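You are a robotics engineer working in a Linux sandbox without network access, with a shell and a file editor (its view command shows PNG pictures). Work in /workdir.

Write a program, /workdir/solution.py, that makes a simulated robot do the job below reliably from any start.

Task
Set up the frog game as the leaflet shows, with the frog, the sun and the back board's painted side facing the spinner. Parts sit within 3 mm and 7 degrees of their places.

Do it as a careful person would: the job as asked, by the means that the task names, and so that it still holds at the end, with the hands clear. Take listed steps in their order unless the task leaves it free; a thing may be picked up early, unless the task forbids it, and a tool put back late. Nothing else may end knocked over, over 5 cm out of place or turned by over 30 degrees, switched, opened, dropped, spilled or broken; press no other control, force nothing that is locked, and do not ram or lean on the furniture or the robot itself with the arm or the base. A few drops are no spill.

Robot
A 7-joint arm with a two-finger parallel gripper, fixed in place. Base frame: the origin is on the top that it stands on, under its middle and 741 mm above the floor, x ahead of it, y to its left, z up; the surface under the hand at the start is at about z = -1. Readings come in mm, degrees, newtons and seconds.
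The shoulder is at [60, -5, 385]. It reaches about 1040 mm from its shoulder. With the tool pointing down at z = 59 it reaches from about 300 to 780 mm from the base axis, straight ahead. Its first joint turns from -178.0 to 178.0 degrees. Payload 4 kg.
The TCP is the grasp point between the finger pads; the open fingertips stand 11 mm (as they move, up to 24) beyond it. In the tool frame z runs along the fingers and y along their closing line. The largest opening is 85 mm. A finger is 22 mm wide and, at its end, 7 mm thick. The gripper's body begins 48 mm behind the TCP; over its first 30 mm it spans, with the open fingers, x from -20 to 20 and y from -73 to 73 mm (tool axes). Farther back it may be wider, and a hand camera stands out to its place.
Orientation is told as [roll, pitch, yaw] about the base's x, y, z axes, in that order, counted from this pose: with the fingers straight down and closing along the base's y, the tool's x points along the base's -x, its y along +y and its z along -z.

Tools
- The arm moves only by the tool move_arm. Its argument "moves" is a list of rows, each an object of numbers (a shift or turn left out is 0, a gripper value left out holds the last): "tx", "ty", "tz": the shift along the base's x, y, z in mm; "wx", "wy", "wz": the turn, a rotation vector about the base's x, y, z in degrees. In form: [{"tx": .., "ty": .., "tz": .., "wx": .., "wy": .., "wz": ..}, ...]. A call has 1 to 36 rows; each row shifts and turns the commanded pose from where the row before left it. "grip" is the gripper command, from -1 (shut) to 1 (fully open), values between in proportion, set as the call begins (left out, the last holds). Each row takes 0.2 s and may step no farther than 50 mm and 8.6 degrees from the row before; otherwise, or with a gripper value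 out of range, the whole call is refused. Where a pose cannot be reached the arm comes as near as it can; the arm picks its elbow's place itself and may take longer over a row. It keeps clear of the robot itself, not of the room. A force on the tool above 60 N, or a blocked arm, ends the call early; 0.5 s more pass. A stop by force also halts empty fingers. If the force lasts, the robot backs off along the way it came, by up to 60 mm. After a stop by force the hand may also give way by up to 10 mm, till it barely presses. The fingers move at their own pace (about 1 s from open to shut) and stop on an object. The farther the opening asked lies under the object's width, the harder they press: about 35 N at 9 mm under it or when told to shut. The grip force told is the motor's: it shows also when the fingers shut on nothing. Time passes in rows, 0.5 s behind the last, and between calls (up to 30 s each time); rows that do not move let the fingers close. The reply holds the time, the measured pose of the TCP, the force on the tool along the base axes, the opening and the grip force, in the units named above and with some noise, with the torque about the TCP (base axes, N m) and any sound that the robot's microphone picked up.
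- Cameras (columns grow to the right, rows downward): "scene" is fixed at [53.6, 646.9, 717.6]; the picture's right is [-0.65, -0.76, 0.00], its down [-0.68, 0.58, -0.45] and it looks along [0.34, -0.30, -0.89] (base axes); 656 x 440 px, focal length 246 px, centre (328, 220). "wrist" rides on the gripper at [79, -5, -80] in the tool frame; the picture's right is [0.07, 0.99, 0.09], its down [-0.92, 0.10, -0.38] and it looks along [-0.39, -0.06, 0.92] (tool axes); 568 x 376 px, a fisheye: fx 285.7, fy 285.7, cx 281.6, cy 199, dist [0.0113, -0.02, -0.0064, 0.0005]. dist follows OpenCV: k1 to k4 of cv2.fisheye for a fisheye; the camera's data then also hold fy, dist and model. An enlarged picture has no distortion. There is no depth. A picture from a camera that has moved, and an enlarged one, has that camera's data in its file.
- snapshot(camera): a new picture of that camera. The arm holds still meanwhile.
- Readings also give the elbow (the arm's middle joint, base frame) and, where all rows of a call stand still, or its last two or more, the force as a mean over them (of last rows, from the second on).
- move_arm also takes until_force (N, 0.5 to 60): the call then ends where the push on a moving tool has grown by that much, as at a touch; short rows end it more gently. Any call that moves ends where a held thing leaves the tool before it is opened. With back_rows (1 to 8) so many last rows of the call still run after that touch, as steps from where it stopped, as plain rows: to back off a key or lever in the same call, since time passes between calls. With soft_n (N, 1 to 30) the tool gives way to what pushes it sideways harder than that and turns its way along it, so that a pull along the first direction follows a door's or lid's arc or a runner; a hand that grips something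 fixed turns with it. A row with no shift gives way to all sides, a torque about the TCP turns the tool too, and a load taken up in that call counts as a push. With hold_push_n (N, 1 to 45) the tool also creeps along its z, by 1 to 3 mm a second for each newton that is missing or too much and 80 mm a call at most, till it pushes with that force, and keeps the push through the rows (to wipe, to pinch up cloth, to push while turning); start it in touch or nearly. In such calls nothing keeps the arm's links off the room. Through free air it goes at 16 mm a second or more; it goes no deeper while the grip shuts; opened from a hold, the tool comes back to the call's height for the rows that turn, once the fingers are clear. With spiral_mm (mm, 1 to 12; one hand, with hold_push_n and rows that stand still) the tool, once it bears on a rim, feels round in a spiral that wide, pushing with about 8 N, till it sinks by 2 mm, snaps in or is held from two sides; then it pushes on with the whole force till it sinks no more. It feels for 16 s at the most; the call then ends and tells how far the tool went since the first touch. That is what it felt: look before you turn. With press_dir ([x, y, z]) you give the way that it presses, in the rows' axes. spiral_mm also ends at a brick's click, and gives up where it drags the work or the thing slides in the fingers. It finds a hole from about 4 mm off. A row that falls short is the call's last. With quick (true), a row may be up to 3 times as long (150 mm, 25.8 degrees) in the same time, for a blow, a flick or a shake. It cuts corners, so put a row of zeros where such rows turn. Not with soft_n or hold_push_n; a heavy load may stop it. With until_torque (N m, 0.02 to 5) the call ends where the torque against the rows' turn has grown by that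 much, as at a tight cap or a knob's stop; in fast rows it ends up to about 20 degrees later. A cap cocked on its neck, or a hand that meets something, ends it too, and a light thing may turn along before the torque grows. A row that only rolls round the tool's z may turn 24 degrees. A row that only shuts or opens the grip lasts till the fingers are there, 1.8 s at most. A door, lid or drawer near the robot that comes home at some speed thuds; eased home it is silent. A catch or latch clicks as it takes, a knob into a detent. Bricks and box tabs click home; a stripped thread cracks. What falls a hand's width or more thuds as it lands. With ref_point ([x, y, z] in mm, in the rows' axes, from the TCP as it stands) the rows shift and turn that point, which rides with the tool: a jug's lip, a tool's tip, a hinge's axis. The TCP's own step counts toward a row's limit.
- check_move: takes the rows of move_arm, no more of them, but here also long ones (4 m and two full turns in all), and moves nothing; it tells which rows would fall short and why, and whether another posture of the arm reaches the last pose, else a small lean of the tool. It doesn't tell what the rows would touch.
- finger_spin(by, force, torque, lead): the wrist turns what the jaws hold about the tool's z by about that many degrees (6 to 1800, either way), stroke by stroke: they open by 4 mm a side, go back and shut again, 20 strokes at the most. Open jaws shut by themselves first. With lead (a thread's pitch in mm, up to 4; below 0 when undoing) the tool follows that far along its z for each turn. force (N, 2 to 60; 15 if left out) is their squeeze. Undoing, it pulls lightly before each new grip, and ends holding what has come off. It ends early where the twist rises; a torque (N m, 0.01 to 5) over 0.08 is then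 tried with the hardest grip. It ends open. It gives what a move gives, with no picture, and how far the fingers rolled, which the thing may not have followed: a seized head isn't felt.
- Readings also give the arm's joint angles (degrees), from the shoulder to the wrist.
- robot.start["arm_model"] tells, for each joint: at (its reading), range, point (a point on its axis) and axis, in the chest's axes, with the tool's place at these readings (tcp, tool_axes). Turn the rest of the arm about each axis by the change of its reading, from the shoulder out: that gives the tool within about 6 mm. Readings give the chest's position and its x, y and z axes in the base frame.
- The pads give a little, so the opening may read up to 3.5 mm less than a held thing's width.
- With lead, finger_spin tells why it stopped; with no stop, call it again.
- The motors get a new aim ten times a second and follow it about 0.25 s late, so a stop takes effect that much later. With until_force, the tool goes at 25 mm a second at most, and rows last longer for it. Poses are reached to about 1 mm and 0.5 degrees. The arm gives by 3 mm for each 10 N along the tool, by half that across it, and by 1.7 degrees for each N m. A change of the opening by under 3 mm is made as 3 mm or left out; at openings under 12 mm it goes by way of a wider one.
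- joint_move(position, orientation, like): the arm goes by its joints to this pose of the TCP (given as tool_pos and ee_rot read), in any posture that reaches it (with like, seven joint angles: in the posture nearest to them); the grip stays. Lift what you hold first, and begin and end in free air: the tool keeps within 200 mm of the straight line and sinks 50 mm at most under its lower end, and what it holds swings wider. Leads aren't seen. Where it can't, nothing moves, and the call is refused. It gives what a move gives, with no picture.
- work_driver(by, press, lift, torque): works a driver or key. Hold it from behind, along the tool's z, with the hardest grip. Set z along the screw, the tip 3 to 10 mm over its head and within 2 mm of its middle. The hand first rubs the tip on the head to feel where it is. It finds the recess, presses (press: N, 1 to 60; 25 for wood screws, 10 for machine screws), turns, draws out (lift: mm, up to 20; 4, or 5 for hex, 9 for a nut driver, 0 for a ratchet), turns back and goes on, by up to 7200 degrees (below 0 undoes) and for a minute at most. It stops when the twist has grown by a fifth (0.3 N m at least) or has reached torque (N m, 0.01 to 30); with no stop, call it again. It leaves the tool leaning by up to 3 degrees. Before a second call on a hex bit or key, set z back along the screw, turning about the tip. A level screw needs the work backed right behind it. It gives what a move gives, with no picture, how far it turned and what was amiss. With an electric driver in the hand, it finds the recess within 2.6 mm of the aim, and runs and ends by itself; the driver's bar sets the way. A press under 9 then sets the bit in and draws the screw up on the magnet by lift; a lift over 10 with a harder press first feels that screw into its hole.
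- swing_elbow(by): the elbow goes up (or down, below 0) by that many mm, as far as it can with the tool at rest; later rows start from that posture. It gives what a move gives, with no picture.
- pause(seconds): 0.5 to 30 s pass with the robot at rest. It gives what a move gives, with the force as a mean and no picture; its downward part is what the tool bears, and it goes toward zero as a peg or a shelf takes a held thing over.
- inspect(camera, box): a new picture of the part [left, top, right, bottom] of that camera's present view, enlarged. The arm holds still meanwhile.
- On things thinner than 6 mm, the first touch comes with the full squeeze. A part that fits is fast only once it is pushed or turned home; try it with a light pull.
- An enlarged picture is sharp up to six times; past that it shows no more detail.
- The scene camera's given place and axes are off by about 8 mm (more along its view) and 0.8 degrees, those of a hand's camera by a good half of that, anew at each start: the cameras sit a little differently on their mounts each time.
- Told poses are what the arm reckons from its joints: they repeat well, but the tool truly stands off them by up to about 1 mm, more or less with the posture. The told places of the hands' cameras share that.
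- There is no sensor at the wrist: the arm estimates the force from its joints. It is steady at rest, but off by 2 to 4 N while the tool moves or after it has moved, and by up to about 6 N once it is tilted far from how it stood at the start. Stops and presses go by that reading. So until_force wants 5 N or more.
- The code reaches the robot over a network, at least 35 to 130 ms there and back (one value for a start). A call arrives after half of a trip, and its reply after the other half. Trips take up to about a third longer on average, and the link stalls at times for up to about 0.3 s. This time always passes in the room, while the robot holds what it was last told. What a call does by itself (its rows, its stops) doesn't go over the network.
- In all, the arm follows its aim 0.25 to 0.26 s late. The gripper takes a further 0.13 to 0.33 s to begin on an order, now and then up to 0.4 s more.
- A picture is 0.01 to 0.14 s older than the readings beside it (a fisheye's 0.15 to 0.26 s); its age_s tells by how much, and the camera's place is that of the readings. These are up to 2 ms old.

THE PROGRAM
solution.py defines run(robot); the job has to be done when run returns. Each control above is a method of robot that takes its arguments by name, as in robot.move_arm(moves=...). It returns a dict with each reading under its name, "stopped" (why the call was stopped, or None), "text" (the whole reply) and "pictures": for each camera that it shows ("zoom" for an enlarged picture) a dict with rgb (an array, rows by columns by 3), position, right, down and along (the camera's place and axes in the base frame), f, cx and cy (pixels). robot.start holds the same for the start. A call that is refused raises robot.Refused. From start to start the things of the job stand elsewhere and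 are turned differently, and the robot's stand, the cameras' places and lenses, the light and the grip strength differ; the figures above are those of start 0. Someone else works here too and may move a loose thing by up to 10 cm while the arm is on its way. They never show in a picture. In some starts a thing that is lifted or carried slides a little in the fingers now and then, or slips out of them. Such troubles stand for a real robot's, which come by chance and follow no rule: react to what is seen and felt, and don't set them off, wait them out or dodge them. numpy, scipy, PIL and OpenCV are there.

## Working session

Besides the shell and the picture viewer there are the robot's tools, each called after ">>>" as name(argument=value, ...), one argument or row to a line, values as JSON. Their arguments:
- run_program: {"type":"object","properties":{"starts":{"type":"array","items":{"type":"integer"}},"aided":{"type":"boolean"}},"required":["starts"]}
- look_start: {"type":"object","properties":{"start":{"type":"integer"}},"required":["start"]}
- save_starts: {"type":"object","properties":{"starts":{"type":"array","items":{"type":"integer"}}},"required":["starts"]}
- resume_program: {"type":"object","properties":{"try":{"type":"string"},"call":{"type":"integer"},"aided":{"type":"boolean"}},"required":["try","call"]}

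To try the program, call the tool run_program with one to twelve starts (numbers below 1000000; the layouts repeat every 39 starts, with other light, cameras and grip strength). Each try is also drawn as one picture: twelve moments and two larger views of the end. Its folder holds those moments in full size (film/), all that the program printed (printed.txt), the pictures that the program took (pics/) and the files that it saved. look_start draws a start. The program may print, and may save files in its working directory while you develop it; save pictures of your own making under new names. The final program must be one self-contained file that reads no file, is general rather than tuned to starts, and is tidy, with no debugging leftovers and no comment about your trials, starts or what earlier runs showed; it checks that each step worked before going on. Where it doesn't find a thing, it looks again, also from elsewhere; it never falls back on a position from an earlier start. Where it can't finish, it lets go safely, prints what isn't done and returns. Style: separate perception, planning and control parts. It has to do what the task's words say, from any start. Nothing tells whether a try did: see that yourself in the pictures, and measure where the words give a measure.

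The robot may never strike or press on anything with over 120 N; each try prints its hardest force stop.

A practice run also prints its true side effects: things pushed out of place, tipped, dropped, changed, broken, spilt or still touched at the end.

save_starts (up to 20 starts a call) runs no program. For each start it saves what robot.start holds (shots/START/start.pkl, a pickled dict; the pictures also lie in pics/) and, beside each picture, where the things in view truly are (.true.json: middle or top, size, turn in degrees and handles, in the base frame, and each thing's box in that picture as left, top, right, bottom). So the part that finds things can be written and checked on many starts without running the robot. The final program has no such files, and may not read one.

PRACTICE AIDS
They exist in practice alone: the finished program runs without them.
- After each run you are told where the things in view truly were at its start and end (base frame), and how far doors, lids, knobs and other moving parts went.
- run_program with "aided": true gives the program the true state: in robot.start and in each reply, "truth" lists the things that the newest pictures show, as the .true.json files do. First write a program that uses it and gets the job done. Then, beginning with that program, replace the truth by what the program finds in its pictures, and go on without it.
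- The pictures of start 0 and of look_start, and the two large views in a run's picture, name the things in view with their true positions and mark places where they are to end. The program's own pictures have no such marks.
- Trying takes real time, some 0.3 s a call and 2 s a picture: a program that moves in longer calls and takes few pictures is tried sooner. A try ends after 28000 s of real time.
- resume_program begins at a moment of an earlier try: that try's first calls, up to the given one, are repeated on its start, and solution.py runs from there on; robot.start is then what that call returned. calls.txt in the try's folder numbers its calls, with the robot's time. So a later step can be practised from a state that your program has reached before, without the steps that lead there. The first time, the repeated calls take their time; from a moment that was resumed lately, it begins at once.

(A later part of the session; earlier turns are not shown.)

```bash
cd /workdir && cat src/30_parts.py
```

```text
# ======================================================================================
# Perception: the parts
# ======================================================================================

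def chroma(view):
    """How red and how yellow each pixel is, whatever its brightness."""
    red, green, blue = np.moveaxis(np.log(cv2.GaussianBlur(view.rgb, (0, 0), 1.0) + 8), -1, 0)
    return red - green, green - blue


def ramp(values, start, end):
    return np.clip((values - start) / (end - start), 0, 1)


CHROMA_CELL, CHROMA_CELLS = 0.015, 256


def chroma_cells(values):
    return tuple(np.clip(np.divide(values, CHROMA_CELL) + CHROMA_CELLS / 2, 0, CHROMA_CELLS - 1).astype(int))


def strangeness_table(views):
    """For each chroma cell, how far it is from the background colours that fill the views."""
    counts = np.zeros((CHROMA_CELLS, CHROMA_CELLS))
    for view in views:
        np.add.at(counts, chroma_cells(chroma(view)), 1)
    rare = np.uint8(counts < 0.002 * counts.sum())
    return cv2.distanceTransform(rare, cv2.DIST_L2, 5) * CHROMA_CELL


def paint_map(view, paint):
    """How surely each pixel wears a paint, from 0 to 1."""
    if not view.paints:
        redness, yellowness = chroma(view)
        strange = view.camera.strangeness[chroma_cells((redness, yellowness))]
        blue = ramp(strange, 0.04, 0.14) * ramp(-redness, 0.0, 0.08) * ramp(-yellowness, 0.04, 0.16)
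        red = ramp(strange, 0.1, 0.25) * ramp(redness - 0.3 * yellowness, 0.35, 0.55)
        gold = (ramp(strange, 0.06, 0.2) * ramp(yellowness - redness, 0.2, 0.4)
                * ramp(yellowness, 0.35, 0.55) * ramp(redness, -0.22, -0.08))
        brown = (ramp(strange, 0.03, 0.08) * ramp(redness, 0.13, 0.22) * ramp(yellowness, 0.0, 0.1)
                 * (1 - gold) * ramp(redness - 0.3 * yellowness, 0.75, 0.6))
        view.paints = dict(blue=blue, red=red, gold=gold, flag=np.maximum(brown, ramp(blue, 0, 0.4)))
    return view.paints[paint]


def silhouette(shape, pixels, size, count):
    """The mask of a shape's first pieces, given the pixels of its corners."""
    mask = np.zeros(size[::-1], np.uint8)
    fine = np.round(np.clip(pixels, -4000, 4000) * 16).astype(np.int32)
    for first, last in zip(shape.starts[:count], shape.starts[1:]):
        cv2.fillConvexPoly(mask, cv2.convexHull(fine[first:last]), 1, shift=4)
    return mask


def outline(shape, view, pose, count):
    """Points of the shape on the outline of its first pieces, and the outward normals there."""
    pixels = view.pixels(apply(pose, shape.corners))
    spacing = max(3.0, min(np.ptp(pixels, axis=0).max(), 700) / 70)
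    points, normals = [], []
    for first, last in zip(shape.starts[:count], shape.starts[1:]):
        loop = first + cv2.convexHull(pixels[first:last].astype(np.float32), returnPoints=False)[:, 0]
        ends = np.c_[loop, np.roll(loop, -1)]
        sides = pixels[ends[:, 1]] - pixels[ends[:, 0]]
        marks = np.r_[0, np.cumsum(np.minimum(np.linalg.norm(sides, axis=1), 2000))]
        along = np.interp(np.arange(spacing / 2, marks[-1], spacing), marks, np.arange(len(marks)))
        side = along.astype(int)
        start, end = shape.corners[ends[side].T]
        points.append(start + (end - start) * (along - side)[:, None])
        normals.append(unit(sides[side, ::-1] * [1, -1]))
    points, normals = np.vstack(points), np.vstack(normals)
    if not len(points):
        return points, normals
    beyond = view.pixels(apply(pose, points))[:, None] + normals[:, None] * [[2.0], [4.0]]
    outer = ~sample(silhouette(shape, pixels, view.size, count), beyond).any(axis=1)
    return points[outer], normals[outer]


def part_edges(view, pose, reach, part, count, blockers):
    """Picture edges along a part's outline; those with its paint on the inside count most."""
    def strength(view, lines):
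        colours = np.sqrt(sample(view.rgb, lines) + 8)
        contrast = np.linalg.norm(gaussian_filter1d(colours, 2.2, axis=1, order=1), axis=2) / 0.06
        paint = np.pad(sample(paint_map(view, part.kind.paint), lines), ((0, 0), (6, 6)), "edge")
        return contrast * (0.5 + paint[:, :-12]) * (1 - 0.8 * paint[:, 12:])

    points, normals = outline(part.shape, view, pose, count)
    rays = apply(pose, points)
    depth = max(apply(pose, part.shape.middle)[2], 80)
    return trace(view, points, view.pixels(rays), normals, view.shows(rays, blockers),
                 max(2.5, reach * view.focal / depth), strength)


def tilt_of(pose):
    return angle_between(pose[:3, 2], UP)


def fit_part(part, views, pose, blockers, tilt=12.0, reaches=(5, 3, 2, 1.2, 0.7)):
    """A part's pose near a guess, and the fit; tilt is the doubt about how it leans.

    Each view may be off a little by itself, as the arm's told poses are.
    """
    middle = shift(*part.shape.middle)
    cameras = [inverse(view.pose) for view in views]

    def placed(values):
        return moved(pose @ middle, values) @ inverse(middle)

    def seeming(values, i):
        return shift(*values[6 + 2 * i:8 + 2 * i]) @ cameras[i] @ placed(values)

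    count = part.shape.unsunk if tilt_of(pose) < 30 else len(part.shape.pieces)
    fit = fit_edges(views, seeming, functools.partial(part_edges, part=part, count=count, blockers=blockers),
                    [6, 6, 6, tilt, tilt, 12] + [0.3, 0.3] * len(views), reaches)
    return placed(fit.values), fit


def settle_part(part, views, pose, blockers):
    """Fits a part freely, then as standing upright if it nearly does; gives pose and fit."""
    wide = max(5.0, part.shape.radius / 10)
    pose, fit = fit_part(part, views, pose, blockers, reaches=np.geomspace(wide, 0.7, 6))
    pose = min((pose @ same for same in part.kind.symmetries), key=lambda p: round(tilt_of(p)))
    if tilt_of(pose) < 3.0:
        middle = shift(*part.shape.middle)
        level = moved(pose @ middle, np.r_[0, 0, 0, rotvec(swing(pose[:3, 2], UP))]) @ inverse(middle)
        level, level_fit = fit_part(part, views, level, blockers, 0.01, (1.5, 0.7))
        if level_fit.support > fit.support - 0.08:
            return level, level_fit
    return pose, fit


def fit_held(part, view, hold, pivot, spreads, reaches):
    """A held part's pose in the tool frame, near a guess, as (support, pose).

    The spreads count in the pivot's frame. The part may also just seem a little off in size.
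    """
    middle = shift(*part.shape.middle)
    from_tool = inverse(view.camera.mount)

    def placed(values):
        return pivot @ nudge(values) @ inverse(pivot) @ hold

    def seeming(values, _):
        return from_tool @ placed(values) @ middle @ scaled(1 + values[6]) @ inverse(middle)

    fit = fit_edges([view], seeming,
                    functools.partial(part_edges, part=part, count=len(part.shape.pieces), blockers=()),
                    [*spreads, 0.007], reaches)
    return fit.support, placed(fit.values)


def hold_seen(part, view, grasp):
    """How a part sits in the fingers: as taken, unless the view shows it slid down or swung."""
    pivot = shift(*grasp.point) @ swing(UP, -view.tool[2, :3] * [1, 0, 1])
    kept = fit_held(part, view, grasp.hold, pivot, [0.4] * 3 + [0.01] * 3, (2, 1.5, 1, 0.6))[0]
    best = (max(kept + 0.12, 0.5), grasp.hold)
    askew = 4.0 if grasp.grip.rounded else 0.4
    for swung, slid in itertools.product((0, -15, 15, -30, 30, -45, 45), range(0, 25, 6)):
        guess = pivot @ shift(z=slid) @ turn(y=swung) @ inverse(pivot) @ grasp.hold
        support, hold = fit_held(part, view, guess, pivot, [0.7, 0.4, 7, askew, 3, askew],
                                 (6, 4, 2.5, 1.5, 1, 0.6))
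        best = max(best, (support - slid / 300 - abs(swung) / 400, hold), key=first_of)
        if best[0] > 0.8:
            break
    return best[1]


def front_votes(part, views, pose, blockers):
    """Above 0 if the views show the painted side where the pose has it, below if opposite."""
    votes = 0.0
    for (vote, side), view in itertools.product(zip((1, -1), TWO_WAYS), views):
        marked, plain = (apply(inverse(view.pose) @ pose @ side, np.multiply(points, part.shape.scale))
                         for points in part.kind.marks)
        seen = view.shows(marked, blockers) & view.shows(plain, blockers)
        facing = unit(marked.mean(axis=0)) @ (inverse(view.pose) @ pose @ side)[:3, 1]
        if facing > 0.25 and seen.mean() > 0.6:
            colours = np.log(sample(view.rgb, view.pixels(np.array([marked[seen], plain[seen]]))) + 8)
            bluer = np.median(np.subtract(*(colours[..., 2] - colours[..., 0])))
            votes += vote * facing * (2 if bluer > 0.28 else -1 if abs(bluer) < 0.14 else 0)
    return votes


def paint_spots(views, part, low, high, blockers):
    """Places in a box where the views agree on a part's paint, the clearest first."""
    paint, size = part.kind.paint, min(part.shape.radius, 60)
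    axes = [np.arange(start, end + 1, 7.0) for start, end in zip(low, high)]
    points = np.stack(np.meshgrid(*axes, indexing="ij"), axis=-1).reshape(-1, 3)
    levels, witnesses = np.zeros(len(points)), np.zeros(len(points))
    for view in views:
        rays = apply(inverse(view.pose), points)
        seen = view.shows(rays, blockers)
        if seen.any():
            blur = size / 4 * view.focal / np.median(rays[seen, 2])
            columns, rows = view.pixels(rays[seen]).astype(int).T
            smooth = cv2.GaussianBlur(paint_map(view, paint), (0, 0), blur)
            levels[seen] += np.log(smooth[rows, columns] + 0.01)
            witnesses += seen
    levels = np.exp(levels / np.maximum(witnesses, 1)) * np.minimum(witnesses, 2) / 2
    spots = []
    while levels.max() > 0.12 and len(spots) < 6:
        spots.append(points[levels.argmax()])
        levels[np.hypot(*(points - spots[-1])[:, :2].T) < 1.3 * size] = 0
    return spots


class Window:
    """A small, coarse copy of a view's paint map around a spot, for matching silhouettes."""
    HALF, PATTERN = 52, 28

    def __init__(self, view, part, spot, blockers):
        self.view, self.shape, self.spot = view, part.shape, spot
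        self.from_base = inverse(view.pose)
        ray = apply(self.from_base, spot)
        self.step = part.shape.radius / 22 * view.focal * np.linalg.norm(ray) / ray[2] ** 2
        self.centre = view.pixels(ray)
        ticks = np.arange(-self.HALF, self.HALF + 1) * self.step
        pixels = self.centre + np.dstack(np.meshgrid(ticks, ticks))
        rays = np.dstack([(pixels - view.centre) / view.focal, np.ones(pixels.shape[:2])])
        near = unit(rays.reshape(-1, 3)) * (np.linalg.norm(ray) - min(part.shape.radius, 40))
        seen = view.shows(near, blockers).reshape(pixels.shape[:2])
        paint = paint_map(view, part.kind.paint)
        if part.kind is BACK_BOARD:  # fill in the flag's white stripe
            paint = cv2.morphologyEx(paint, cv2.MORPH_CLOSE, np.ones((round(2 * self.step) * 2 + 1,) * 2))
        paint = cv2.GaussianBlur(paint, (0, 0), 0.4 * self.step)
        self.paint = (sample(paint, pixels) - 0.5) * seen
        self.weight = seen[self.HALF - 12:self.HALF + 13, self.HALF - 12:self.HALF + 13].mean()

    def offsets(self, points):
        return (self.view.pixels(apply(self.from_base, self.spot + points)) - self.centre) / self.step

    def match(self, corners):
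        """For each shift, how well paint inside and none around fits the turned shape."""
        size = 2 * self.PATTERN + 1
        fine = silhouette(self.shape, 3 * (self.offsets(corners) + self.PATTERN) + 1,
                          (3 * size, 3 * size), self.shape.painted)
        inside = cv2.resize(fine.astype(np.float32), (size, size), interpolation=cv2.INTER_AREA)
        around = cv2.dilate(inside, np.ones((7, 7))) - inside
        pattern = inside / max(inside.sum(), 1) - around / max(around.sum(), 1)
        return cv2.matchTemplate(self.paint, pattern, cv2.TM_CCORR)


def match_part(part, views, spot, attitudes, blockers):
    """For each attitude the best place near a spot, as (likeness, pose), the best first."""
    facing = [view for view in views if angle_between(view.pose[:3, 2], spot - view.pose[:3, 3]) < 60]
    windows = [Window(view, part, spot, blockers) for view in facing]
    windows = [window for window in windows if window.weight > 0.3]
    if not windows:
        return []
    ticks = np.linspace(-0.8, 0.8, 21) * part.shape.radius
    shifts = np.array(list(itertools.product(ticks, ticks, np.linspace(-24, 24, 21))))
    lookups = []
    for window in windows:
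        span = window.HALF - window.PATTERN
        lookups.append((window.offsets(shifts) + span).astype(np.float32).reshape(441, 21, 2))
    weight = sum(window.weight for window in windows)
    matches = []
    for turned in attitudes:
        corners = apply(turned, part.shape.corners - part.shape.middle)
        likeness = sum(cv2.remap(window.match(corners), lookup, None, cv2.INTER_LINEAR)
                       for window, lookup in zip(windows, lookups))
        pose = shift(*(spot + shifts[likeness.argmax()])) @ turned @ shift(*-part.shape.middle)
        matches.append((likeness.max() / weight, pose))
    return sorted(matches, key=first_of, reverse=True)


def attitudes_of(kind, upright):
    """Turns of a part to try: standing upright, or else lying in any way."""
    if upright:
        return [turn(z=yaw) for yaw in range(0, 360 if kind is FROG else 180, 6)]
    same = kind.symmetries if kind.marks is None else TWO_WAYS
    ups = []
    for up in unit(sorted(itertools.product(range(-2, 3), repeat=3), key=np.count_nonzero)[1:]):
        if all(angle_between(twin[:3, :3] @ up, other) > 17 for twin in same for other in ups):
            ups.append(up)
    return [turn(z=yaw) @ swing(up, UP) for up in ups for yaw in range(0, 360, 15)]


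SURE, LIKELY = 0.72, 0.62


def quality_of(fit):
    """From 0 to 1: how well a fit shows that the part is there."""
    return fit.support * ramp(fit.coverage, 0.3, 1.0)


def locate(part, views, spot, blockers, upright):
    """The pose near a spot that best explains the views, as (quality, pose)."""
    found, tried = [(0.0, None)], []
    matches = match_part(part, views, spot, attitudes_of(part.kind, upright), blockers)
    for likeness, pose in matches:
        if likeness < max(0.25, matches[0][0] - 0.15) or len(tried) == (7 if upright else 14):
            break
        if all(difference(pose, other)[1] > 25 for other in tried):
            tried.append(pose)
            pose, fit = settle_part(part, views, pose, blockers)
            found.append((quality_of(fit) * ramp(likeness, 0.0, 0.4), pose))
    return max(found, key=first_of)


def relocate(part, views, blockers):
    """A part near its last pose, as (quality, pose): as it was, else standing, else lying."""
    pose, fit = settle_part(part, views, part.pose, blockers)
    best = (quality_of(fit), pose)
    if best[0] < 0.93:
        best = max(best, locate(part, views, part.middle, blockers, True), key=first_of)
    if best[0] < SURE:
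        spots = paint_spots(views, part, part.middle - 60, part.middle + 60, blockers)
        for spot in spots[:2]:
            best = max(best, locate(part, views, spot, blockers, False), key=first_of)
    return best


# ======================================================================================
# Perception: the trays and the leaflet
# ======================================================================================

def edge_distances(view):
    """For each of 12 directions, how many pixels it is to an edge that runs that way."""
    colours = cv2.GaussianBlur(np.log(view.rgb + 8), (0, 0), 1.3) * 500
    rates = [cv2.Sobel(colours, cv2.CV_32F, *order) for order in ((1, 0), (0, 1))]
    channel = np.hypot(*rates).argmax(axis=2)[..., None]
    across, down = (np.take_along_axis(rate, channel, 2)[..., 0].astype(np.int16) for rate in rates)
    edges = cv2.Canny(across, down, 45, 90, L2gradient=True) > 0
    ways = np.degrees(np.arctan2(across, -down))
    return np.array([cv2.distanceTransform(
        np.uint8(~(edges & (np.abs(wrap(2 * (ways - way))) < 26))), cv2.DIST_L2, 3)
        for way in range(0, 180, 15)])


def bare_ground(view, things):
    """Which pixels show none of the things."""
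    covered = np.zeros(view.size[::-1], np.uint8)
    for thing in things:
        if apply(inverse(view.pose), thing.corners)[:, 2].min() > 20:
            covered |= silhouette(thing.shape, view.project(thing.corners), view.size, thing.shape.unsunk)
    return cv2.dilate(covered, np.ones((9, 9))) == 0


def spot_outline(views, polygon, guess, things):
    """The pose on the table, near a guess, at which a polygon's sides lie on picture edges."""
    sides = np.repeat(np.roll(polygon, -1, axis=0) - polygon, 10, axis=0)
    points = np.repeat(polygon, 10, axis=0) + sides * np.tile(np.linspace(0.05, 0.95, 10), 4)[:, None]
    maps = [(edge_distances(view), bare_ground(view, things)) for view in views]
    for step, count, turns in ((8.0, 17, range(-30, 31, 3)), (2.0, 5, range(-3, 4))):
        ticks = np.arange(-count, count + 1) * step
        shifts = np.array(list(itertools.product(ticks, ticks, [0])))
        options = []
        for pose in (guess @ turn(z=yaw) for yaw in turns):
            score = np.zeros(len(shifts))
            for view, (distances, bare) in zip(views, maps):
                pixels, ahead = (view.project(apply(pose, points + lead * sides) + shifts[:, None])
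                                 for lead in (0, 0.01))
                way = np.round(heading((ahead - pixels).T).T / 15).astype(int) % 12
                inside = np.all((pixels > 0) & (pixels < view.size - 1), axis=-1)
                columns, rows = np.moveaxis(pixels.astype(int) * inside[..., None], -1, 0)
                slack = 1.2 * step * view.focal / np.linalg.norm(view.pose[:3, 3] - pose[:3, 3])
                nearness = ramp(distances[way, rows, columns], slack, 0)
                score += np.where(inside & bare[rows, columns], nearness, 0.35).sum(axis=1)
            options.append((score.max(), shift(*shifts[score.argmax()]) @ pose))
        guess = max(options, key=first_of)[1]
    return guess
```

```bash
cd /workdir && cat src/15_kinds.py && sed -n 1,259p src/20_camera.py
```

```text
@dataclass(frozen=True)
class Grip:
    """A place to pinch a part: the point midway between the pads, their line and their gap.

    depths tell how far past the point the fingertips may go, the best first. Flat pads set a
    part square unless it is rounded.
    """
    point: tuple
    axis: tuple
    width: float
    depths: tuple
    cost: float = 0.0
    rounded: bool = False


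@dataclass(eq=False)
class Kind:
    """A kind of part. symmetries are the turns that leave it the same.

    rests tell which of its directions may point up when it is put down for a new grip, the most
    useful first. On a part whose outline is the same from both sides, marks holds points that are
    painted on the front, and as many plain ones. push is the force that seats it, in N.
    """
    name: str
    make: callable
    paint: str
    symmetries: list
    grips: list
    rests: list
    marks: tuple = None
    push: float = 14.0


ALONG, ACROSS, ENDWISE = (1, 0, 0), (0, 1, 0), (0, 0, 1)
ON_END, ON_FACE = [(1, 0, 0), (-1, 0, 0)], [(0, 1, 0), (0, -1, 0)]
ONE_WAY, TWO_WAYS = [turn()], [turn(), turn(z=180)]

FROG = Kind("frog", frog_shape, "gold", ONE_WAY,
            grips=[Grip((0, 9, 13.3), ALONG, 51, (7, 4), rounded=True),
                   Grip((0, -16, 30), ALONG, 38, (11, 6), 1.5, rounded=True),
                   Grip((0, -0.3, 15), ACROSS, 65, (8, 5), 3.0, rounded=True)],
            rests=[(0, y, 1) for y in (-0.43, 0.43, -1.1)] + [(x, 0.11, -0.17) for x in both(1)]
            + [(x, -1, 0.2) for x in both(0.6)] + [(0, -0.64, -0.77)])
POST = Kind("post", post_shape, "blue", TWO_WAYS,
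            grips=[Grip((0, 0, 25), ALONG, 14, (6, 3, 0, -2.5)),
                   Grip((0, 0, 25), ACROSS, 16, (6, 3, 0, -2.5)),
                   Grip((0, 0, 12.5), ENDWISE, 51, (4, 2, 0), 3.0)],
            rests=ON_END + ON_FACE)
SPINNER = Kind("spinner", spinner_shape, "gold",
               [end @ turn(x=roll) for end in TWO_WAYS for roll in range(0, 360, 90)],
               grips=[Grip((x, 0, 0), ACROSS, 27.4, (12, 8, 0), abs(x) / 10) for x in (0, -8, 8)]
               + [Grip((0, 0, 9.5), ALONG, 47, (5, 3), 0.5)],
               rests=[ENDWISE], push=8.0)
BRIDGE = Kind("bridge", bridge_shape, "red", TWO_WAYS,
              grips=[Grip((0, 0, 37), ACROSS, 16, (9, 5)), Grip((0, 0, 9), ALONG, 57, (5, 2.5, 0, -2.5), 1.0)]
              + [Grip((x, 0, 29), ACROSS, 16, (8, 4), 1.5) for x in both(18)]
              + [Grip((x, 0, 5), ALONG, 9, (5, 2), 3.0) for x in both(24)],
              rests=ON_FACE)
BACK_BOARD = Kind("back board", back_board_shape, "flag", ONE_WAY,
                  grips=[Grip((x, 0, 60), ACROSS, 14, (12, 6), abs(x) / 15) for x in (0, -30, 30)]
                  + [Grip((x, 0, 15), ACROSS, 14, (12, 4, -2), 2.0) for x in (0, -30, 30)]
                  + [Grip((x, 0, 30), ACROSS, 14, (22, 10), 4.0) for x in both(95)]
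                  + [Grip((x, 0, 37.7), ENDWISE, 75.4, (4, 0, -2), 3.0) for x in both(25)],
                  rests=ON_END + ON_FACE,
                  marks=tuple([(x, -7, z) for x in range(-60, 61, 15)] for z in (41, 57)))
SUN = Kind("sun", sun_shape, "gold", ONE_WAY,
           grips=[Grip((0, 0, 48), ACROSS, 8.3, (8, 2)), Grip((0, 0, 10), ALONG, 28, (4, 1, -2), 2.0),
                  Grip((0, 0, 32.6), ENDWISE, 65.3, (3, 1), 4.0)]
           + [Grip((0, 0, 39.5), tuple(turn(y=a)[:3, 0]), 50, (9, 3, 0, -2, -4), 2.0) for a in both(15)],
           rests=[ENDWISE] + [(0, y, -0.06) for y in both(1)],
           marks=tuple([(x, -4, z) for x in both(half) for z in (30.5, 32, 33.5)] for half in (1.5, 11)))


@dataclass(eq=False)
class Seat:
    """A place on the deck as the leaflet shows it: the part's origin in the deck's frame."""
    name: str
    kind: Kind
    place: tuple


SEATS = [Seat("frog", FROG, (0, 18, 0)),
         Seat("left post", POST, (-33, -60, 0)),
         Seat("right post", POST, (33, -60, 0)),
         Seat("spinner", SPINNER, (0, -60, 28.6)),
         Seat("left bridge", BRIDGE, (-89, -50, 0)),
         Seat("right bridge", BRIDGE, (89, -50, 0)),
         Seat("back board", BACK_BOARD, (0, 83, 0)),
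         Seat("sun", SUN, (0, 83, 75.3))]


@dataclass(eq=False)
class Part(Thing):
    """One of the game's parts; its pose is None while its place is unknown."""
    kind: Kind = None
    last_seen: np.ndarray = None

    @property
    def surroundings(self):
        """Points that a close picture of the part should take in."""
        return self.corners + box(both(12), both(12), both(12))[:, None]

    def lose(self):
        self.last_seen, self.pose = self.middle, None


# ======================================================================================
# Perception: pictures and edge fitting
# ======================================================================================

def camera_pose(picture):
    pose = shift(*picture["position"])
    axes = np.column_stack([picture[name] for name in ("right", "down", "along")])
    pose[:3, :3] = Rotation.from_matrix(axes).as_matrix()
    return pose


class HandCamera:
    """The wrist camera's lens, its told place on the tool, and the error of that place."""

    def __init__(self, picture, tool):
        self.told = inverse(tool) @ camera_pose(picture)
        self.error = np.eye(4)
        self.strangeness = None
        self.focal = picture["f"]
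        self.centre = np.array([picture["cx"], picture["cy"]])
        self.distortion = picture["dist"]
        self.size = np.array(picture["rgb"].shape[1::-1])

    @property
    def mount(self):
        return self.told @ self.error

    def frame(self, points):
        """The box in the fisheye picture around points given in the tool frame."""
        rays = apply(inverse(self.mount), points).reshape(-1, 3)
        angle = np.minimum(np.arctan2(np.hypot(rays[:, 0], rays[:, 1]), rays[:, 2]), 0.78)
        bent = angle * (1 + sum(k * angle ** (2 * i + 2) for i, k in enumerate(self.distortion)))
        pixels = self.centre + self.focal * bent[:, None] * unit(rays[:, :2])
        low = np.clip(pixels.min(axis=0), 0, self.size - 40)
        high = np.clip(pixels.max(axis=0), low + 40, self.size)
        return [float(v) for v in (*low, *high)]


class View:
    """An enlarged, distortion-free picture from the wrist camera."""

    def __init__(self, picture, camera, gap):
        self.rgb = picture["rgb"].astype(np.float32)
        self.focal = picture["f"]
        self.centre = np.array([picture["cx"], picture["cy"]]) - 0.5
        self.size = np.array(self.rgb.shape[1::-1])
        self.tool = camera_pose(picture) @ inverse(camera.told)
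        self.camera = camera
        self.hand = Thing(hand_shape(round(gap)), self.tool)
        self.paints = {}

    @property
    def pose(self):
        return self.tool @ self.camera.mount

    def pixels(self, rays):
        """Where points given in the camera's frame show."""
        return rays[..., :2] / np.maximum(rays[..., 2:], 1.0) * self.focal + self.centre

    def project(self, points):
        return self.pixels(apply(inverse(self.pose), points))

    def shows(self, rays, blockers=(), margin=1.5):
        """Which points, given in the camera's frame, are in the picture and in plain sight."""
        pixels = self.pixels(rays)
        seen = np.all((pixels > 4) & (pixels < self.size - 5), axis=1) & (rays[:, 2] > 20)
        eye, points = self.pose[:3, 3], apply(self.pose, rays)
        for thing in [self.hand, *blockers]:
            seen[seen] = ~thing.hides(eye, points[seen], margin)
        return seen


def sample(image, pixels):
    """The image's values at a 2-D array of pixel positions."""
    pixels = pixels.astype(np.float32)
    return cv2.remap(image, pixels[..., 0], pixels[..., 1], cv2.INTER_LINEAR,
                     borderMode=cv2.BORDER_REPLICATE)


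@dataclass
class Edges:
    """Model points, with the places and normals of the picture edges that were found for them."""
    points: np.ndarray
    pixels: np.ndarray
    normals: np.ndarray
    sought: int
    share: float


def trace(view, points, pixels, normals, seen, reach, strength):
    """Looks along the normal of each seen point, within a reach in pixels, for the best edge.

    strength(view, lines) rates every spot on the lines; 1 and more counts as an edge.
    """
    points, pixels, normals = points[seen], pixels[seen], normals[seen]
    if not len(points):
        return Edges(points, pixels, normals, 0, 0.0)
    steps = np.arange(-np.ceil(reach) - 5, np.ceil(reach) + 5.1, 0.5)
    rating = strength(view, pixels[:, None] + steps[:, None] * normals[:, None])[:, 9:-9]
    steps = steps[10:-10]
    before, level, after = rating[:, :-2], rating[:, 1:-1], rating[:, 2:]
    peaks = (level >= before) & (level > after) & (level >= 1)
    best = np.argmax(peaks * np.sqrt(np.abs(level)) * np.exp(-0.7 * (steps / reach) ** 2), axis=1)
    found = peaks[np.arange(len(best)), best]
    before, level, after = (values[found, best[found]] for values in (before, level, after))
    offset = steps[best[found]] + 0.25 * (before - after) / (before - 2 * level + after)
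    return Edges(points[found], pixels[found] + offset[:, None] * normals[found], normals[found],
                 len(points), seen.mean())


@dataclass
class Fit:
    """A fit's values, its counts of points, and how many whole outlines were in sight."""
    values: np.ndarray
    matched: int
    sought: int
    coverage: float

    @property
    def support(self):
        """The share of the visible outline that lies on picture edges."""
        return self.matched / max(self.sought, 12)


def fit_edges(views, place, find, spreads, reaches):
    """Fits values so that a model's edges fall on those in the pictures.

    place(values, index) gives the model's pose in a view's camera frame, and find(view, pose,
    reach) the edges near it. The values start at 0 and are expected within their spreads; the
    search narrows through the reaches (mm).
    """
    spreads = np.asarray(spreads, float)
    values = np.zeros(len(spreads))

    def misses(trial, edges):
        rows = []
        for index, (view, found) in enumerate(zip(views, edges)):
            rays = apply(place(trial, index), found.points)
            rows.append(np.sum((view.pixels(rays) - found.pixels) * found.normals, axis=1))
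        return np.concatenate(rows)

    for reach in reaches:
        edges, grain = [], []
        for index, view in enumerate(views):
            pose = place(values, index)
            edges.append(find(view, pose, reach))
            grain.append(apply(pose, edges[-1].points)[:, 2] / view.focal)
        grain = np.concatenate(grain)
        tolerance = np.maximum(0.5, 0.25 * reach / grain)
        for _ in range(3):
            miss = misses(values, edges)
            slopes = np.column_stack([(misses(values + step, edges) - miss) / 1e-3
                                      for step in np.diag(spreads * 1e-3)])
            weighted = slopes.T * (0.1 / (tolerance ** 2 + miss ** 2))
            values = values - spreads * np.linalg.solve(weighted @ slopes + np.eye(len(values)),
                                                        weighted @ miss + values / spreads)
    close = np.abs(misses(values, edges)) < np.maximum(1.2, 0.5 / grain)
    return Fit(values, int(close.sum()), sum(found.sought for found in edges),
               sum(found.share for found in edges))


# ======================================================================================
# Perception: the deck
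# ======================================================================================

RIMS, RIMS_INWARD = deck_rims()


def darkening(view, lines):
    light = sample(view.rgb, lines)[..., 1]
    return -gaussian_filter1d(light, 1.6, axis=1, order=1) / 1.2


def rim_edges(view, pose, reach, blockers=()):
    """The rims of the deck's holes; the pose includes the deck's scale."""
    pixels, along, across = (view.pixels(apply(pose, RIMS + 0.1 * step))
                             for step in (0, np.cross(RIMS_INWARD, UP), RIMS_INWARD))
    normals = unit((along - pixels)[:, ::-1] * [1, -1])
    normals *= np.sign(np.sum(normals * (across - pixels), axis=1, keepdims=True))
    return trace(view, RIMS, pixels, normals, view.shows(apply(pose, RIMS), blockers),
                 max(2.5, reach * view.focal / max(pose[2, 3], 80)), darkening)


def scaled(scale):
    return np.diag([scale, scale, scale, 1.0])


def spot_deck(view, around, reach, scales):
    """The rough pose and scale that best explain the green in a picture, level with a point."""
    cell, half, low, height = 4.0, 50, around[:2] - reach, around[2]
    grid = np.dstack(np.meshgrid(*[np.arange(0, 2 * reach, cell)] * 2)) + low
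    pixels = view.project(np.dstack([grid, np.full(grid.shape[:2], height)]))
    red, green, blue = np.moveaxis(np.log(sample(cv2.blur(view.rgb, (2, 2)), pixels) + 8), -1, 0)
    top = np.clip((green - red) / 0.25, 0, 1) * (green > blue - 0.15)
    top = (top * np.all((pixels > 0) & (pixels < view.size), axis=-1)).astype(np.float32)
    x, y = np.meshgrid(*[np.arange(-200.0, 201.0)] * 2)
    outside = np.maximum(np.abs(x) - DECK_HALF[0], np.abs(y) - DECK_HALF[1])
    pattern = np.select([outside < 0, outside < 18], [1.0, -1.5], 0.0).astype(np.float32)
    for hole_x, hole_y, radius in ROUND_HOLES:
        pattern[np.hypot(np.abs(x) - hole_x, y - hole_y) < radius] = -3.0
    pattern = cv2.blur(pattern, (4, 4))
    best = (-np.inf, None, None)
    for scale, yaw in itertools.product(scales, range(0, 360, 4)):
        warp = turn(z=yaw)[:2, :2] * scale / cell
        template = cv2.warpAffine(pattern, np.c_[warp, half - warp @ [200, 200]], (2 * half + 1,) * 2)
        _, score, _, corner = cv2.minMaxLoc(cv2.matchTemplate(top, template / float(scale) ** 2, cv2.TM_CCORR))
        if score > best[0]:
            best = (score, shift(*(np.add(corner, half) * cell + low), height) @ turn(z=yaw), scale)
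    return best[1:]


def fit_deck(views, pose, scale, blockers=(), spreads=(8, 8, 0.05, 0.001, 0.001, 4)):
    """The deck's pose near a guess, and the fit."""
    cameras = [inverse(view.pose) for view in views]
    fit = fit_edges(views, lambda values, i: cameras[i] @ moved(pose, values) @ scaled(scale),
                    functools.partial(rim_edges, blockers=blockers), spreads, (8, 5, 3, 1.5, 0.8))
    return moved(pose, fit.values), fit


@dataclass
class Sighting:
    """The deck's pose and scale as they seem in one view, and the rims seen in it."""
    view: View
    pose: np.ndarray
    scale: float
    rims: Edges


def sight_deck(view, around, reach):
    """The deck in a view from a camera that is not yet calibrated, or None."""
    pose, scale = spot_deck(view, around, reach, np.arange(0.82, 1.2, 0.06))
    seeming, fit = fit_deck([view], pose, scale, spreads=(10, 10, 20, 2, 2, 5))
    if fit.support < 0.6 or fit.coverage < 0.4:
        return None
    return Sighting(view, pose, scale, rim_edges(view, inverse(view.pose) @ seeming @ scaled(scale), 0.8))


def calibrate(sightings):
    """Finds the camera's mounting error together with the deck's pose and scale.

    Each view may also be off a little by itself, as the arm's told poses are.
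    """
    rims = {sighting.view: sighting.rims for sighting in sightings}
    cameras = [inverse(view.pose) for view in rims]
    pose, scale = sightings[0].pose, sightings[0].scale

    def placed(values):
        return moved(pose, np.r_[values[6:9], 0, 0, values[9]])

    def place(values, i):
        return (inverse(nudge(values[:6] + values[11 + 6 * i:17 + 6 * i])) @ cameras[i]
                @ placed(values) @ scaled(scale + values[10]))

    spreads = [10, 10, 20, 1.5, 1.5, 1.5, 30, 30, 30, 8, 0.2]
    spreads += [0.25, 0.25, 0.25, 0.06, 0.06, 0.06] * len(rims)
    fit = fit_edges(list(rims), place, lambda view, *_: rims[view], spreads, (40, 20, 10, 5, 2, 1, 0.8))
    return nudge(fit.values[:6]), placed(fit.values), scale + fit.values[10], fit
```

```bash
cd /workdir && grep -v '^  #' runs/018_start24/log.txt | cut -c1-200 | head -50
```

```text
> measure_deck #4 t=10.9
= fit_deck 0.0s [  2.2  -3.2 -11.7  -0.   -0.1   0.7] sup=0.97 cov=1.00
= fit_deck 0.0s [-0.8 -0.8 -8.5 -0.4 -0.   0.7] sup=0.99 cov=1.00
= fit_deck 0.0s [-0.4  4.3 -5.4 -0.2 -0.4  0.6] sup=1.00 cov=1.00
= fit_deck 0.0s [ 1.1 -1.4 -7.8  0.3 -0.2  0.8] sup=1.00 cov=1.00
= fit_deck 0.0s [-2.8 -2.8 -5.9  0.2 -0.2  0.7] sup=1.00 cov=1.00
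= fit_deck 0.0s [-0.9 -5.8 -8.6  0.3  0.3  0.7] sup=1.00 cov=1.00
= fit_deck 0.0s [-1.4 -2.6 -5.3 -0.1  0.5  0.7] sup=0.99 cov=1.00
= calibrate 0.3s [ 1.3  0.7  1.2 -0.3  0.2  0.2] deck [ 553.8  109.8   48.6   -0.    -0.  -127.4] s=0.9811 sup=0.997 n=6 [([554.0, 110.0, 21.0], 0.9846153846153847)]
> find_leaflet #31 t=49.3
> sweep #40 t=64.4
> sweep #54 t=86.0
> find_tray #69 t=108.5
> take_stock #69 t=108.5
= locate 0.9s frog [309. -15.  15.] up=True q=0.34
= locate 0.2s frog [428. -92.  43.] up=True q=0.00
= locate 0.5s post [407. -43.  43.] up=True q=0.82
= locate 0.6s post [407. -43.  50.] up=True q=0.46
= locate 0.2s spinner [309. -15.  22.] up=True q=0.78
= locate 0.2s bridge [ 435. -323.  155.] up=True q=0.40
= locate 0.1s bridge [ 365. -274.  155.] up=True q=0.00
= locate 0.1s bridge [302. -85.  64.] up=True q=0.00
= locate 0.1s bridge [ 316. -309.  113.] up=True q=0.13
= locate 0.1s bridge [ 351. -141.   64.] up=True q=0.00
= locate 0.1s bridge [267. -43.  43.] up=True q=0.00
= locate 0.2s bridge [ 435. -323.  155.] up=True q=0.40
= locate 0.1s bridge [ 365. -274.  155.] up=True q=0.00
= locate 0.2s bridge [302. -85.  64.] up=True q=0.00
= locate 0.1s bridge [ 316. -309.  113.] up=True q=0.13
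= locate 0.2s bridge [ 351. -141.   64.] up=True q=0.00
= locate 0.1s bridge [267. -43.  43.] up=True q=0.00
= locate 0.2s back board [309. -92.  50.] up=True q=0.93
= locate 0.4s sun [316. -22.  36.] up=True q=0.36
= locate 0.3s sun [435. -85.  43.] up=True q=0.89
= take_stock ['frog', 'post', 'bridge', 'bridge']
> find_tray #69 t=108.5
> take_stock #69 t=108.5
= locate 0.2s frog [731. 257.  22.] up=True q=0.00
= locate 0.1s frog [794.  82. 127.] up=True q=0.00
= locate 0.5s post [794. 313.  36.] up=True q=0.93
= locate 0.2s bridge [703. 404.  36.] up=True q=0.94
= locate 0.2s bridge [640. 341.  36.] up=True q=0.91
= take_stock ['frog']
> fill frog #69 t=108.5
> find_deck #69 t=108.5
= fit_deck 0.0s [ 0.3  0.4  0.  -0.   0.   0. ] sup=1.00 cov=0.72
> sweep #70 t=108.5
> take_stock #85 t=147.2
= locate 0.6s frog [331.  -1.  43.] up=True q=0.33
= locate 0.7s frog [436. -71.  64.] up=True q=0.19
```

```bash
cd /workdir && cat dev/off.py dev/pic.py dev/rel.py; cat dev/hooks.py; grep -n 'frog' runs/018_start24/log.txt | cut -c1-150| sed -n 1,40p
```

```text
# offline loader: from off import *
import glob,pickle,json,os,sys,time
for _f in sorted(glob.glob('/workdir/src/*.py')): exec(compile(open(_f).read(),_f,'exec'))
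np.set_printoptions(suppress=True,precision=2,linewidth=200)
def load(run):
    run=glob.glob(f'/workdir/runs/{int(run):03d}_*')[0] if str(run).isdigit() else run
    d=pickle.load(open(run+'/recs.pkl','rb')); cam=HandCamera.__new__(HandCamera); cam.told=d['told']; cam.error=d['error']; vs=[]
    fs=sorted(glob.glob(run+'/pics/*_zoom.png'),key=lambda f:int(os.path.basename(f).split('_')[0]))
    for r,f in zip(d['recs'],fs):
        p=json.load(open(f[:-3]+'json')); p['rgb']=cv2.imread(f)[...,::-1]
        v=View(p,cam,r['gap']); v.tag=r['tag']; v.n=r['n']; v.truth=r['truth']; v.gap=r['gap']; vs.append(v)
    return vs,cam,d['extra']
def sheet(ims,cols,sc=1,out='/workdir/dev/v.png'):
    H=max(i.shape[0] for i in ims); W=max(i.shape[1] for i in ims); o=np.zeros(((len(ims)+cols-1)//cols*H,cols*W,3),np.uint8)
    for k,i in enumerate(ims): o[k//cols*H:k//cols*H+i.shape[0],k%cols*W:k%cols*W+i.shape[1]]=i
    cv2.imwrite(out,cv2.resize(o,None,fx=sc,fy=sc,interpolation=cv2.INTER_AREA))
def img(v,text=None):
    i=np.ascontiguousarray(v.rgb[...,::-1].astype('u1')); cv2.putText(i,text or f'{v.n} {v.tag}',(5,24),0,.8,(0,255,255),2); return i
def dots(i,px,c=(0,0,255),r=2):
    for u in np.nan_to_num(np.clip(px,-1e4,1e4)): cv2.circle(i,(int(u[0]*16),int(u[1]*16)),int(r*16),c,-1,cv2.LINE_AA,4)
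    return i
SH={'spinner post':post_shape,'bridge':bridge_shape,'brass frog':frog_shape,'spinner':spinner_shape,'painted back board':back_board_shape,'sun face':sun_shape}
def true_pose(t,s):
    z={'spinner':t['centre'][2],'sun face':t['foot_top_z'][0]}.get(t['name'],t['foot_top_z'][0]+13*s)
    return shift(*t['centre'][:2],z)@turn(z=t['yaw'])
def cal_runs():
    for run,(e,D,s) in pickle.load(open('/workdir/dev/cal.pkl','rb')).items():
        vs,cam,ex=load(run); cam.error=e; cam.strangeness=strangeness_table([v for v in vs if v.tag=='tray'])
        seen={}
        for v in vs: seen.update({(t['name'],tuple(t['centre'])):t for t in v.truth})
        yield run,vs,D,s,list(seen.values())

from types import SimpleNamespace as NS
PAINT={'spinner post':'blue','bridge':'red','brass frog':'gold','spinner':'gold','painted back board':'brown','sun face':'gold'}
def overlay(v,part,P,count,i=None,blockers=(),r=1.3):
    i=img(v) if i is None else i; pose=inverse(v.pose)@P
    pts,n=outline(part.shape,v,pose,count); rays=apply(pose,pts); return dots(i,v.pixels(rays)[v.shows(rays,blockers)],(0,255,0),r)
KIND={'spinner post':POST,'bridge':BRIDGE,'brass frog':FROG,'spinner':SPINNER,'painted back board':BACK_BOARD,'sun face':SUN}
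def mk(kind,s,pose=None): return Part(kind.make(s),pose,kind=kind)
def layout(n):
    o={}
    for f in glob.glob(f'/workdir/shots/{n}/**/*.true.json',recursive=True):
        d=json.load(open(f)); d=d if isinstance(d,list) else d.get('things',d)
        for t in d: o[(t['name'],tuple(t['centre']))]=t
    T=list(o.values()); by=lambda n:[t for t in T if t['name']==n]
    d=by('frog game deck')[0]; s=d['size'][0]/260; sc=Scene(); sc.furnish(shift(*d['centre'][:2],d['foot_top_z'][0]+55*s)@turn(z=d['yaw']),s); z=sc.ground[2,3]
    for t in by('frog game leaflet'): sc.leaflet.pose=shift(*t['centre'][:2],z)@turn(z=t['yaw'])@shift(y=-97)
    for side,nm in((-1,'frog board'),(1,'spinner board')):
        for t in by(nm): sc.trays[side].pose=shift(*t['centre'][:2],z)@turn(z=t['yaw'])
    for t in T:
        if t['name'] in KIND:
            p=[p for p in sc.parts if p.kind is KIND[t['name']] and p.pose is None][0]; p.pose=true_pose(t,s)
            if t['foot_top_z'][0]>z+1: p.pose[2,3]=z+16*s+(13.6*s if p.kind is SPINNER else 0)
    return sc
def load2(run):
    vs,cam,ex=load('/workdir/runs/'+run); cam.strangeness=strangeness_table([v for v in vs if v.tag=='sweep'][:6]); return {v.n:v for v in vs},ex['calls']
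def scene_of(c):
    d=c['scene']; sc=Scene(); sc.furnish(d['deck'],d['scale']); sc.leaflet.pose=d['leaflet']
    for k,t in d['trays'].items(): sc.trays[k].pose=t
    for p,P in zip(sc.parts,d['parts']): p.pose=P
    sc.filled={s:sc.parts[d['filled'][s.name]] for s in SEATS if s.name in d['filled']}
    return sc
def six(P): return np.r_[P[:3,3],rotvec(P)].round(1)
def rests(self):
    """The poses in which the shape lies firmly on a level top at the origin."""
    centre = np.average(self.bounds.mean(axis=1), axis=0,
                        weights=[ConvexHull(piece).volume for piece in self.pieces])
    downs = []
    facets = ConvexHull(self.corners - centre).equations
    for down in facets[np.argsort(-facets[:, 3]), :3]:
        tipped = unit(apply(swing(UP, down), np.c_[ring(72) * 0.3, np.ones(72)]))
        heights = ((self.corners - centre) @ np.vstack([down, tipped]).T).max(axis=0)
        if heights.argmin() == 0 and all(angle_between(down, other) > 20 for other in downs):
            downs.append(down)
    poses = [swing(down, -UP) @ shift(*-self.middle) for down in downs]
    return [raised(pose, -apply(pose, self.corners)[:, 2].min()) for pose in poses]

Shape.rests=property(rests)
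# pictures by call number, with in-hand overlay if there is one: RUN:n:n
from off import *
ims=[]
for a in sys.argv[1:]:
    run,*ns=a.split(':'); vs,cam,ex=load('/workdir/runs/'+run); V={v.n:v for v in vs}
    for n in map(int,ns):
        n=max(k for k in V if k<=n); v=V[n]; i=img(v,f'{run[4:]} {n} {v.tag}')
        for c in ex['calls']:
            if c['kind']=='held' and c['views'][0]==n: p=scene_of(c).parts[c['part']]; overlay(v,p,v.tool@c['pose'],len(p.shape.pieces),i,r=1.1)
        ims.append(i)
sheet(ims,min(4,len(ims)),.65)
# overlays of relocate calls: RUN:n:n ; green = edge found close, red = none
from off import *
ims=[]
def show(v,p,P,bl,text):
    i=img(v,text); pose=inverse(v.pose)@P; cnt=p.shape.unsunk if tilt_of(P)<30 else len(p.shape.pieces)
    pts,n=outline(p.shape,v,pose,cnt); rays=apply(pose,pts); dots(i,v.pixels(rays)[v.shows(rays,bl)],(0,0,255),2)
    e=part_edges(v,pose,.7,p,cnt,bl); r=apply(pose,e.points); m=np.abs(np.sum((v.pixels(r)-e.pixels)*e.normals,1))<np.maximum(1.2,.5*v.focal/r[:,2])
    return dots(i,v.pixels(r)[m],(0,255,0),2)
if __name__=='__main__':
  for a in sys.argv[1:]:
    run,*ns=a.split(':'); V,C=load2(run)
    for c in C:
        if c['kind']=='relocate' and str(c['n']) in ns:
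            sc=scene_of(c); p=sc.parts[c['part']]; vs=[V[n] for n in c['views']]; q,P=relocate(p,vs,sc.blockers(p))
            ims+=[show(v,p,P,sc.blockers(p),f'{run} {c["n"]} q={q:.2f} was {c["q"]:.2f}') for v in vs]
  sheet(ims,4,.62)

# ---- development hooks ----
import pickle, time as _time
LOG=open('log.txt','w'); RECS=[]; TRUTH={}; TAG=['']
np.set_printoptions(suppress=True,precision=2,linewidth=200)
def log(*a): print(*a,file=LOG,flush=True)
class Spy:
    def __init__(s,r): s._r=r; s.start=r.start; s.Refused=r.Refused; s.n=0; s.t=0; s.truth=r.start.get('truth')
    def __getattr__(s,name):
        def call(**kw):
            s.n+=1
            try: L=getattr(s._r,name)(**kw)
            except s._r.Refused as e: log(f'  #{s.n} REFUSED',name,e); raise
            if L.get('truth'): s.truth=L['truth']
            k={a:(len(b) if a=='moves' else b) for a,b in kw.items() if a not in('position','orientation','like')}
            if 'tool_pos' in L:
                s.t=L['time']
                ex=[l[:110] for l in L['text'].split('\n') if l.split(':')[0] not in('time','tool_pos','ee_rot','ft_force','torque','finger_gap','grasp_force','joint angles','elbow','chest position','chest axes','mean force',"joints allow a turn about the tool's z of")]
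                log(f'  #{s.n}',L['time'],name[:5],k,L['tool_pos'],L['ee_rot'],'F',L['ft_force'],'gap',L['finger_gap'],L['grasp_force'],'J',np.round(L['joint angles']).astype(int),ex or '')
            elif name=='check_move' and 'would fall short' in L: log(f'  #{s.n} check',L['text'][:300])
            return L
        return call
_picture=Arm.picture
def picture(self,points):
    v=_picture(self,points); v.n=self.robot.n
    RECS.append(dict(n=v.n,tag=TAG[0],focal=v.focal,centre=v.centre,tool=v.tool,gap=self.gap,truth=self.robot.truth))
    log(f'  #{v.n} picture {TAG[0]} f={v.focal:.0f}')
    return v
Arm.picture=picture
KN={'spinner post':'post','brass frog':'frog','painted back board':'back board','sun face':'sun'}
def six(P): return np.r_[P[:3,3],rotvec(P)].round(1)
def near_truth(rb,part,P):
    c=apply(P,(part.shape.corners.min(0)+part.shape.corners.max(0))/2); T=[t for t in (rb.truth or []) if KN.get(t['name'],t['name'])==part.kind.name]
    s=f'{part.kind.name} c={c.round(1)} yaw={heading(P[:3,0]):.1f} tilt={tilt_of(P):.1f}'
    if T: t=min(T,key=lambda t:np.linalg.norm(c-t['centre'])); s+=f" | err {(c-t['centre']).round(1)} yaw {t['yaw']} tilt {t['tilt']}"
    return s
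RB=[None]; TRUTH['calls']=[]
def wrapm(cls,name,post=None,tag=None):
    f=getattr(cls,name)
    def g(self,*a,**k):
        old=TAG[0]; TAG[0]=name+(' '+tag(self,*a) if tag else ''); log(f'> {TAG[0]} #{RB[0].n} t={RB[0].t}')
        try: r=f(self,*a,**k)
        except StepFailed as e: log(f'! {name} failed #{RB[0].n}: {e}'); raise
        finally: TAG[0]=old
        if post: log('=',name,post(self,r,*a))
        return r
    setattr(cls,name,g)
def wrapf(name,post):
    f=globals()[name]
    def g(*a,**k):
        t=_time.process_time(); r=f(*a,**k); log('=',name,f'{_time.process_time()-t:.1f}s',post(r,*a)); return r
    globals()[name]=g
def dump(sc): return dict(scale=sc.scale,deck=sc.deck.pose,leaflet=sc.leaflet.pose,trays={k:t.pose for k,t in sc.trays.items()},parts=[p.pose for p in sc.parts],filled={s.name:sc.parts.index(p) for s,p in sc.filled.items()})
def keep(kind,**k): TRUTH['calls'].append(dict(kind=kind,n=RB[0].n,scene=dump(JOB[0].scene),**k)); return ''
JOB=[None]; _ji=Job.__init__
def ji(s,r): _ji(s,r); JOB[0]=s
Job.__init__=ji
wrapf('calibrate',lambda r,*a:f'{six(r[0])} deck {six(r[1])} s={r[2]:.4f} sup={r[3].support:.3f} n={len(a[0])} '+str([(t['centre'],t['size'][0]/260) for t in RB[0].truth or [] if 'deck' in t['name']]))
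wrapf('fit_deck',lambda r,*a:f'{r[1].values.round(1)} sup={r[1].support:.2f} cov={r[1].coverage:.2f}')
wrapf('relocate',lambda r,p,V,b:keep('relocate',part=JOB[0].scene.parts.index(p),views=[v.n for v in V],pose=r[1],q=r[0])+f'q={r[0]:.2f} '+near_truth(RB[0],p,r[1]))
wrapf('locate',lambda r,p,V,spot,b,up:f'{p.kind.name} {spot.round()} up={up} q={r[0]:.2f}')
wrapf('front_votes',lambda r,*a:round(r,2))
wrapf('hold_seen',lambda r,p,v,g:keep('held',part=JOB[0].scene.parts.index(p),views=[v.n],guess=g.hold,point=g.point,rounded=g.grip.rounded,pose=r)+f'{p.kind.name} {six(shift(*-g.point)@r@inverse(g.hold)@shift(*g.point))} sup={fit_held(p,v,r,np.eye(4),[.4]*3+[.01]*3,(1.5,.6))[0]:.2f} '+near_truth(RB[0],p,v.tool@r))
wrapm(Scout,'measure_deck'); wrapm(Scout,'find_leaflet'); wrapm(Scout,'find_deck'); wrapm(Scout,'sweep')
wrapm(Scout,'take_stock',lambda s,r,V,m,*a:keep('stock',views=[v.n for v in V],middle=m)+str([p.kind.name for p in s.scene.parts if p.pose is None]))
wrapm(Scout,'study',tag=lambda s,p,*a:p.kind.name)
wrapm(Fitter,'choose',lambda s,r,p,*a:keep('choose',part=s.scene.parts.index(p))+(f'cost {r.cost:.1f} g{p.kind.grips.index(r.grasp.grip)} {p.kind.name} tilt {tilt_of(p.pose):.0f}>{tilt_of(r.goal):.0f} gcost {r.grasp.cost} open {r.opening} skew {r.skew} pick {to_polar(r.grasp.tool(p.pose)).round()} put {to_polar(r.grasp.tool(r.goal)).round()}' if r else 'NONE'))
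wrapm(Fitter,'pick',lambda s,r,*a:f'gap {s.arm.gap} width {s.arm.grasp.width:.1f}'); wrapm(Fitter,'check_hold')
wrapm(Fitter,'insert'); wrapm(Fitter,'drag',lambda s,r,p:near_truth(RB[0],p,p.pose)); wrapm(Fitter,'release'); wrapm(Fitter,'set_aside'); wrapm(Scout,'review',lambda s,r:[x.name for x in s.scene.filled]); wrapm(Scout,'find_tray')
for _n in('lower','press_home'): wrapm(Fitter,_n,lambda s,r,goal,*a:f'{r} {six(inverse(goal)@s.arm.tool@s.arm.grasp.hold)}')
_trim=Arm.trim
def trim(s,goal):
    e=(goal-s.tool)[:3,3]; n=s.robot.n; _trim(s,goal); log('  trim',e.round(1),'->',(goal-s.tool)[:3,3].round(1),s.robot.n-n)
Arm.trim=trim
wrapm(Job,'fill',lambda s,r,seat:f'{seat.name} miss {np.round(s.scene.miss(s.scene.filled[seat].pose,seat),1)}',tag=lambda s,seat:seat.name)
_run=run
def run(robot):
    import traceback
    RB[0]=Spy(robot)
    try: _run(RB[0])
    except Exception: log(traceback.format_exc()); print('CRASH',traceback.format_exc()[-300:])
    pickle.dump(dict(recs=RECS,told=JOB[0].arm.camera.told,error=JOB[0].arm.camera.error,extra=TRUTH),open('recs.pkl','wb'))
    log('END',RB[0].t,'cpu',_time.process_time())
70:= locate 0.9s frog [309. -15.  15.] up=True q=0.34
71:= locate 0.2s frog [428. -92.  43.] up=True q=0.00
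90:= take_stock ['frog', 'post', 'bridge', 'bridge']
93:= locate 0.2s frog [731. 257.  22.] up=True q=0.00
94:= locate 0.1s frog [794.  82. 127.] up=True q=0.00
98:= take_stock ['frog']
99:> fill frog #69 t=108.5
117:= locate 0.6s frog [331.  -1.  43.] up=True q=0.33
118:= locate 0.7s frog [436. -71.  64.] up=True q=0.19
119:= locate 0.3s frog [352.  48. 106.] up=True q=0.10
120:= locate 0.2s frog [723. 251.  22.] up=True q=0.00
121:= locate 0.2s frog [765. 293.   1.] up=True q=0.00
122:= locate 0.2s frog [436.   6. 148.] up=True q=0.00
123:= locate 4.3s frog [331.  -1.  43.] up=False q=0.33
124:= locate 5.9s frog [436. -71.  64.] up=False q=0.22
125:= locate 5.8s frog [352.  48. 106.] up=False q=0.24
126:= locate 4.9s frog [723. 251.  22.] up=False q=0.00
127:= locate 5.2s frog [765. 293.   1.] up=False q=0.38
128:= locate 4.8s frog [436.   6. 148.] up=False q=0.00
129:= take_stock ['frog']
144:= locate 0.7s frog [311. -13.  36.] up=True q=0.35
145:= locate 0.8s frog [430. -76.  64.] up=True q=0.18
146:= locate 0.7s frog [339.  36.  92.] up=True q=0.29
147:= locate 0.2s frog [724. 253.  22.] up=True q=0.00
148:= locate 0.6s frog [283. -62.   1.] up=True q=0.34
149:= locate 4.7s frog [311. -13.  36.] up=False q=0.33
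150:= locate 4.8s frog [430. -76.  64.] up=False q=0.23
151:= locate 4.6s frog [339.  36.  92.] up=False q=0.25
152:= locate 5.1s frog [724. 253.  22.] up=False q=0.00
153:= locate 3.0s frog [283. -62.   1.] up=False q=0.22
154:= take_stock ['frog']
168:= locate 0.3s frog [718. 246.  29.] up=True q=0.00
169:= locate 0.8s frog [438. -69.  64.] up=True q=0.24
170:= locate 0.2s frog [802.  57. 120.] up=True q=0.00
171:= locate 0.2s frog [760. 281.   1.] up=True q=0.00
172:= locate 0.7s frog [ 431. -125.   22.] up=True q=0.23
173:= locate 0.2s frog [459.  -6. 141.] up=True q=0.00
174:= locate 5.6s frog [718. 246.  29.] up=False q=0.00
175:= locate 5.1s frog [438. -69.  64.] up=False q=0.23
176:= locate 5.5s frog [802.  57. 120.] up=False q=0.00
```

```bash
cd /workdir && sed -n 1,200p runs/018_start24/log.txt | grep inspect | cut -c1-100 | head -30; ls runs/018_start24
```

```text
calls.txt
film
film.png
log.txt
pics
printed.txt
recs.pkl
solution.py
```

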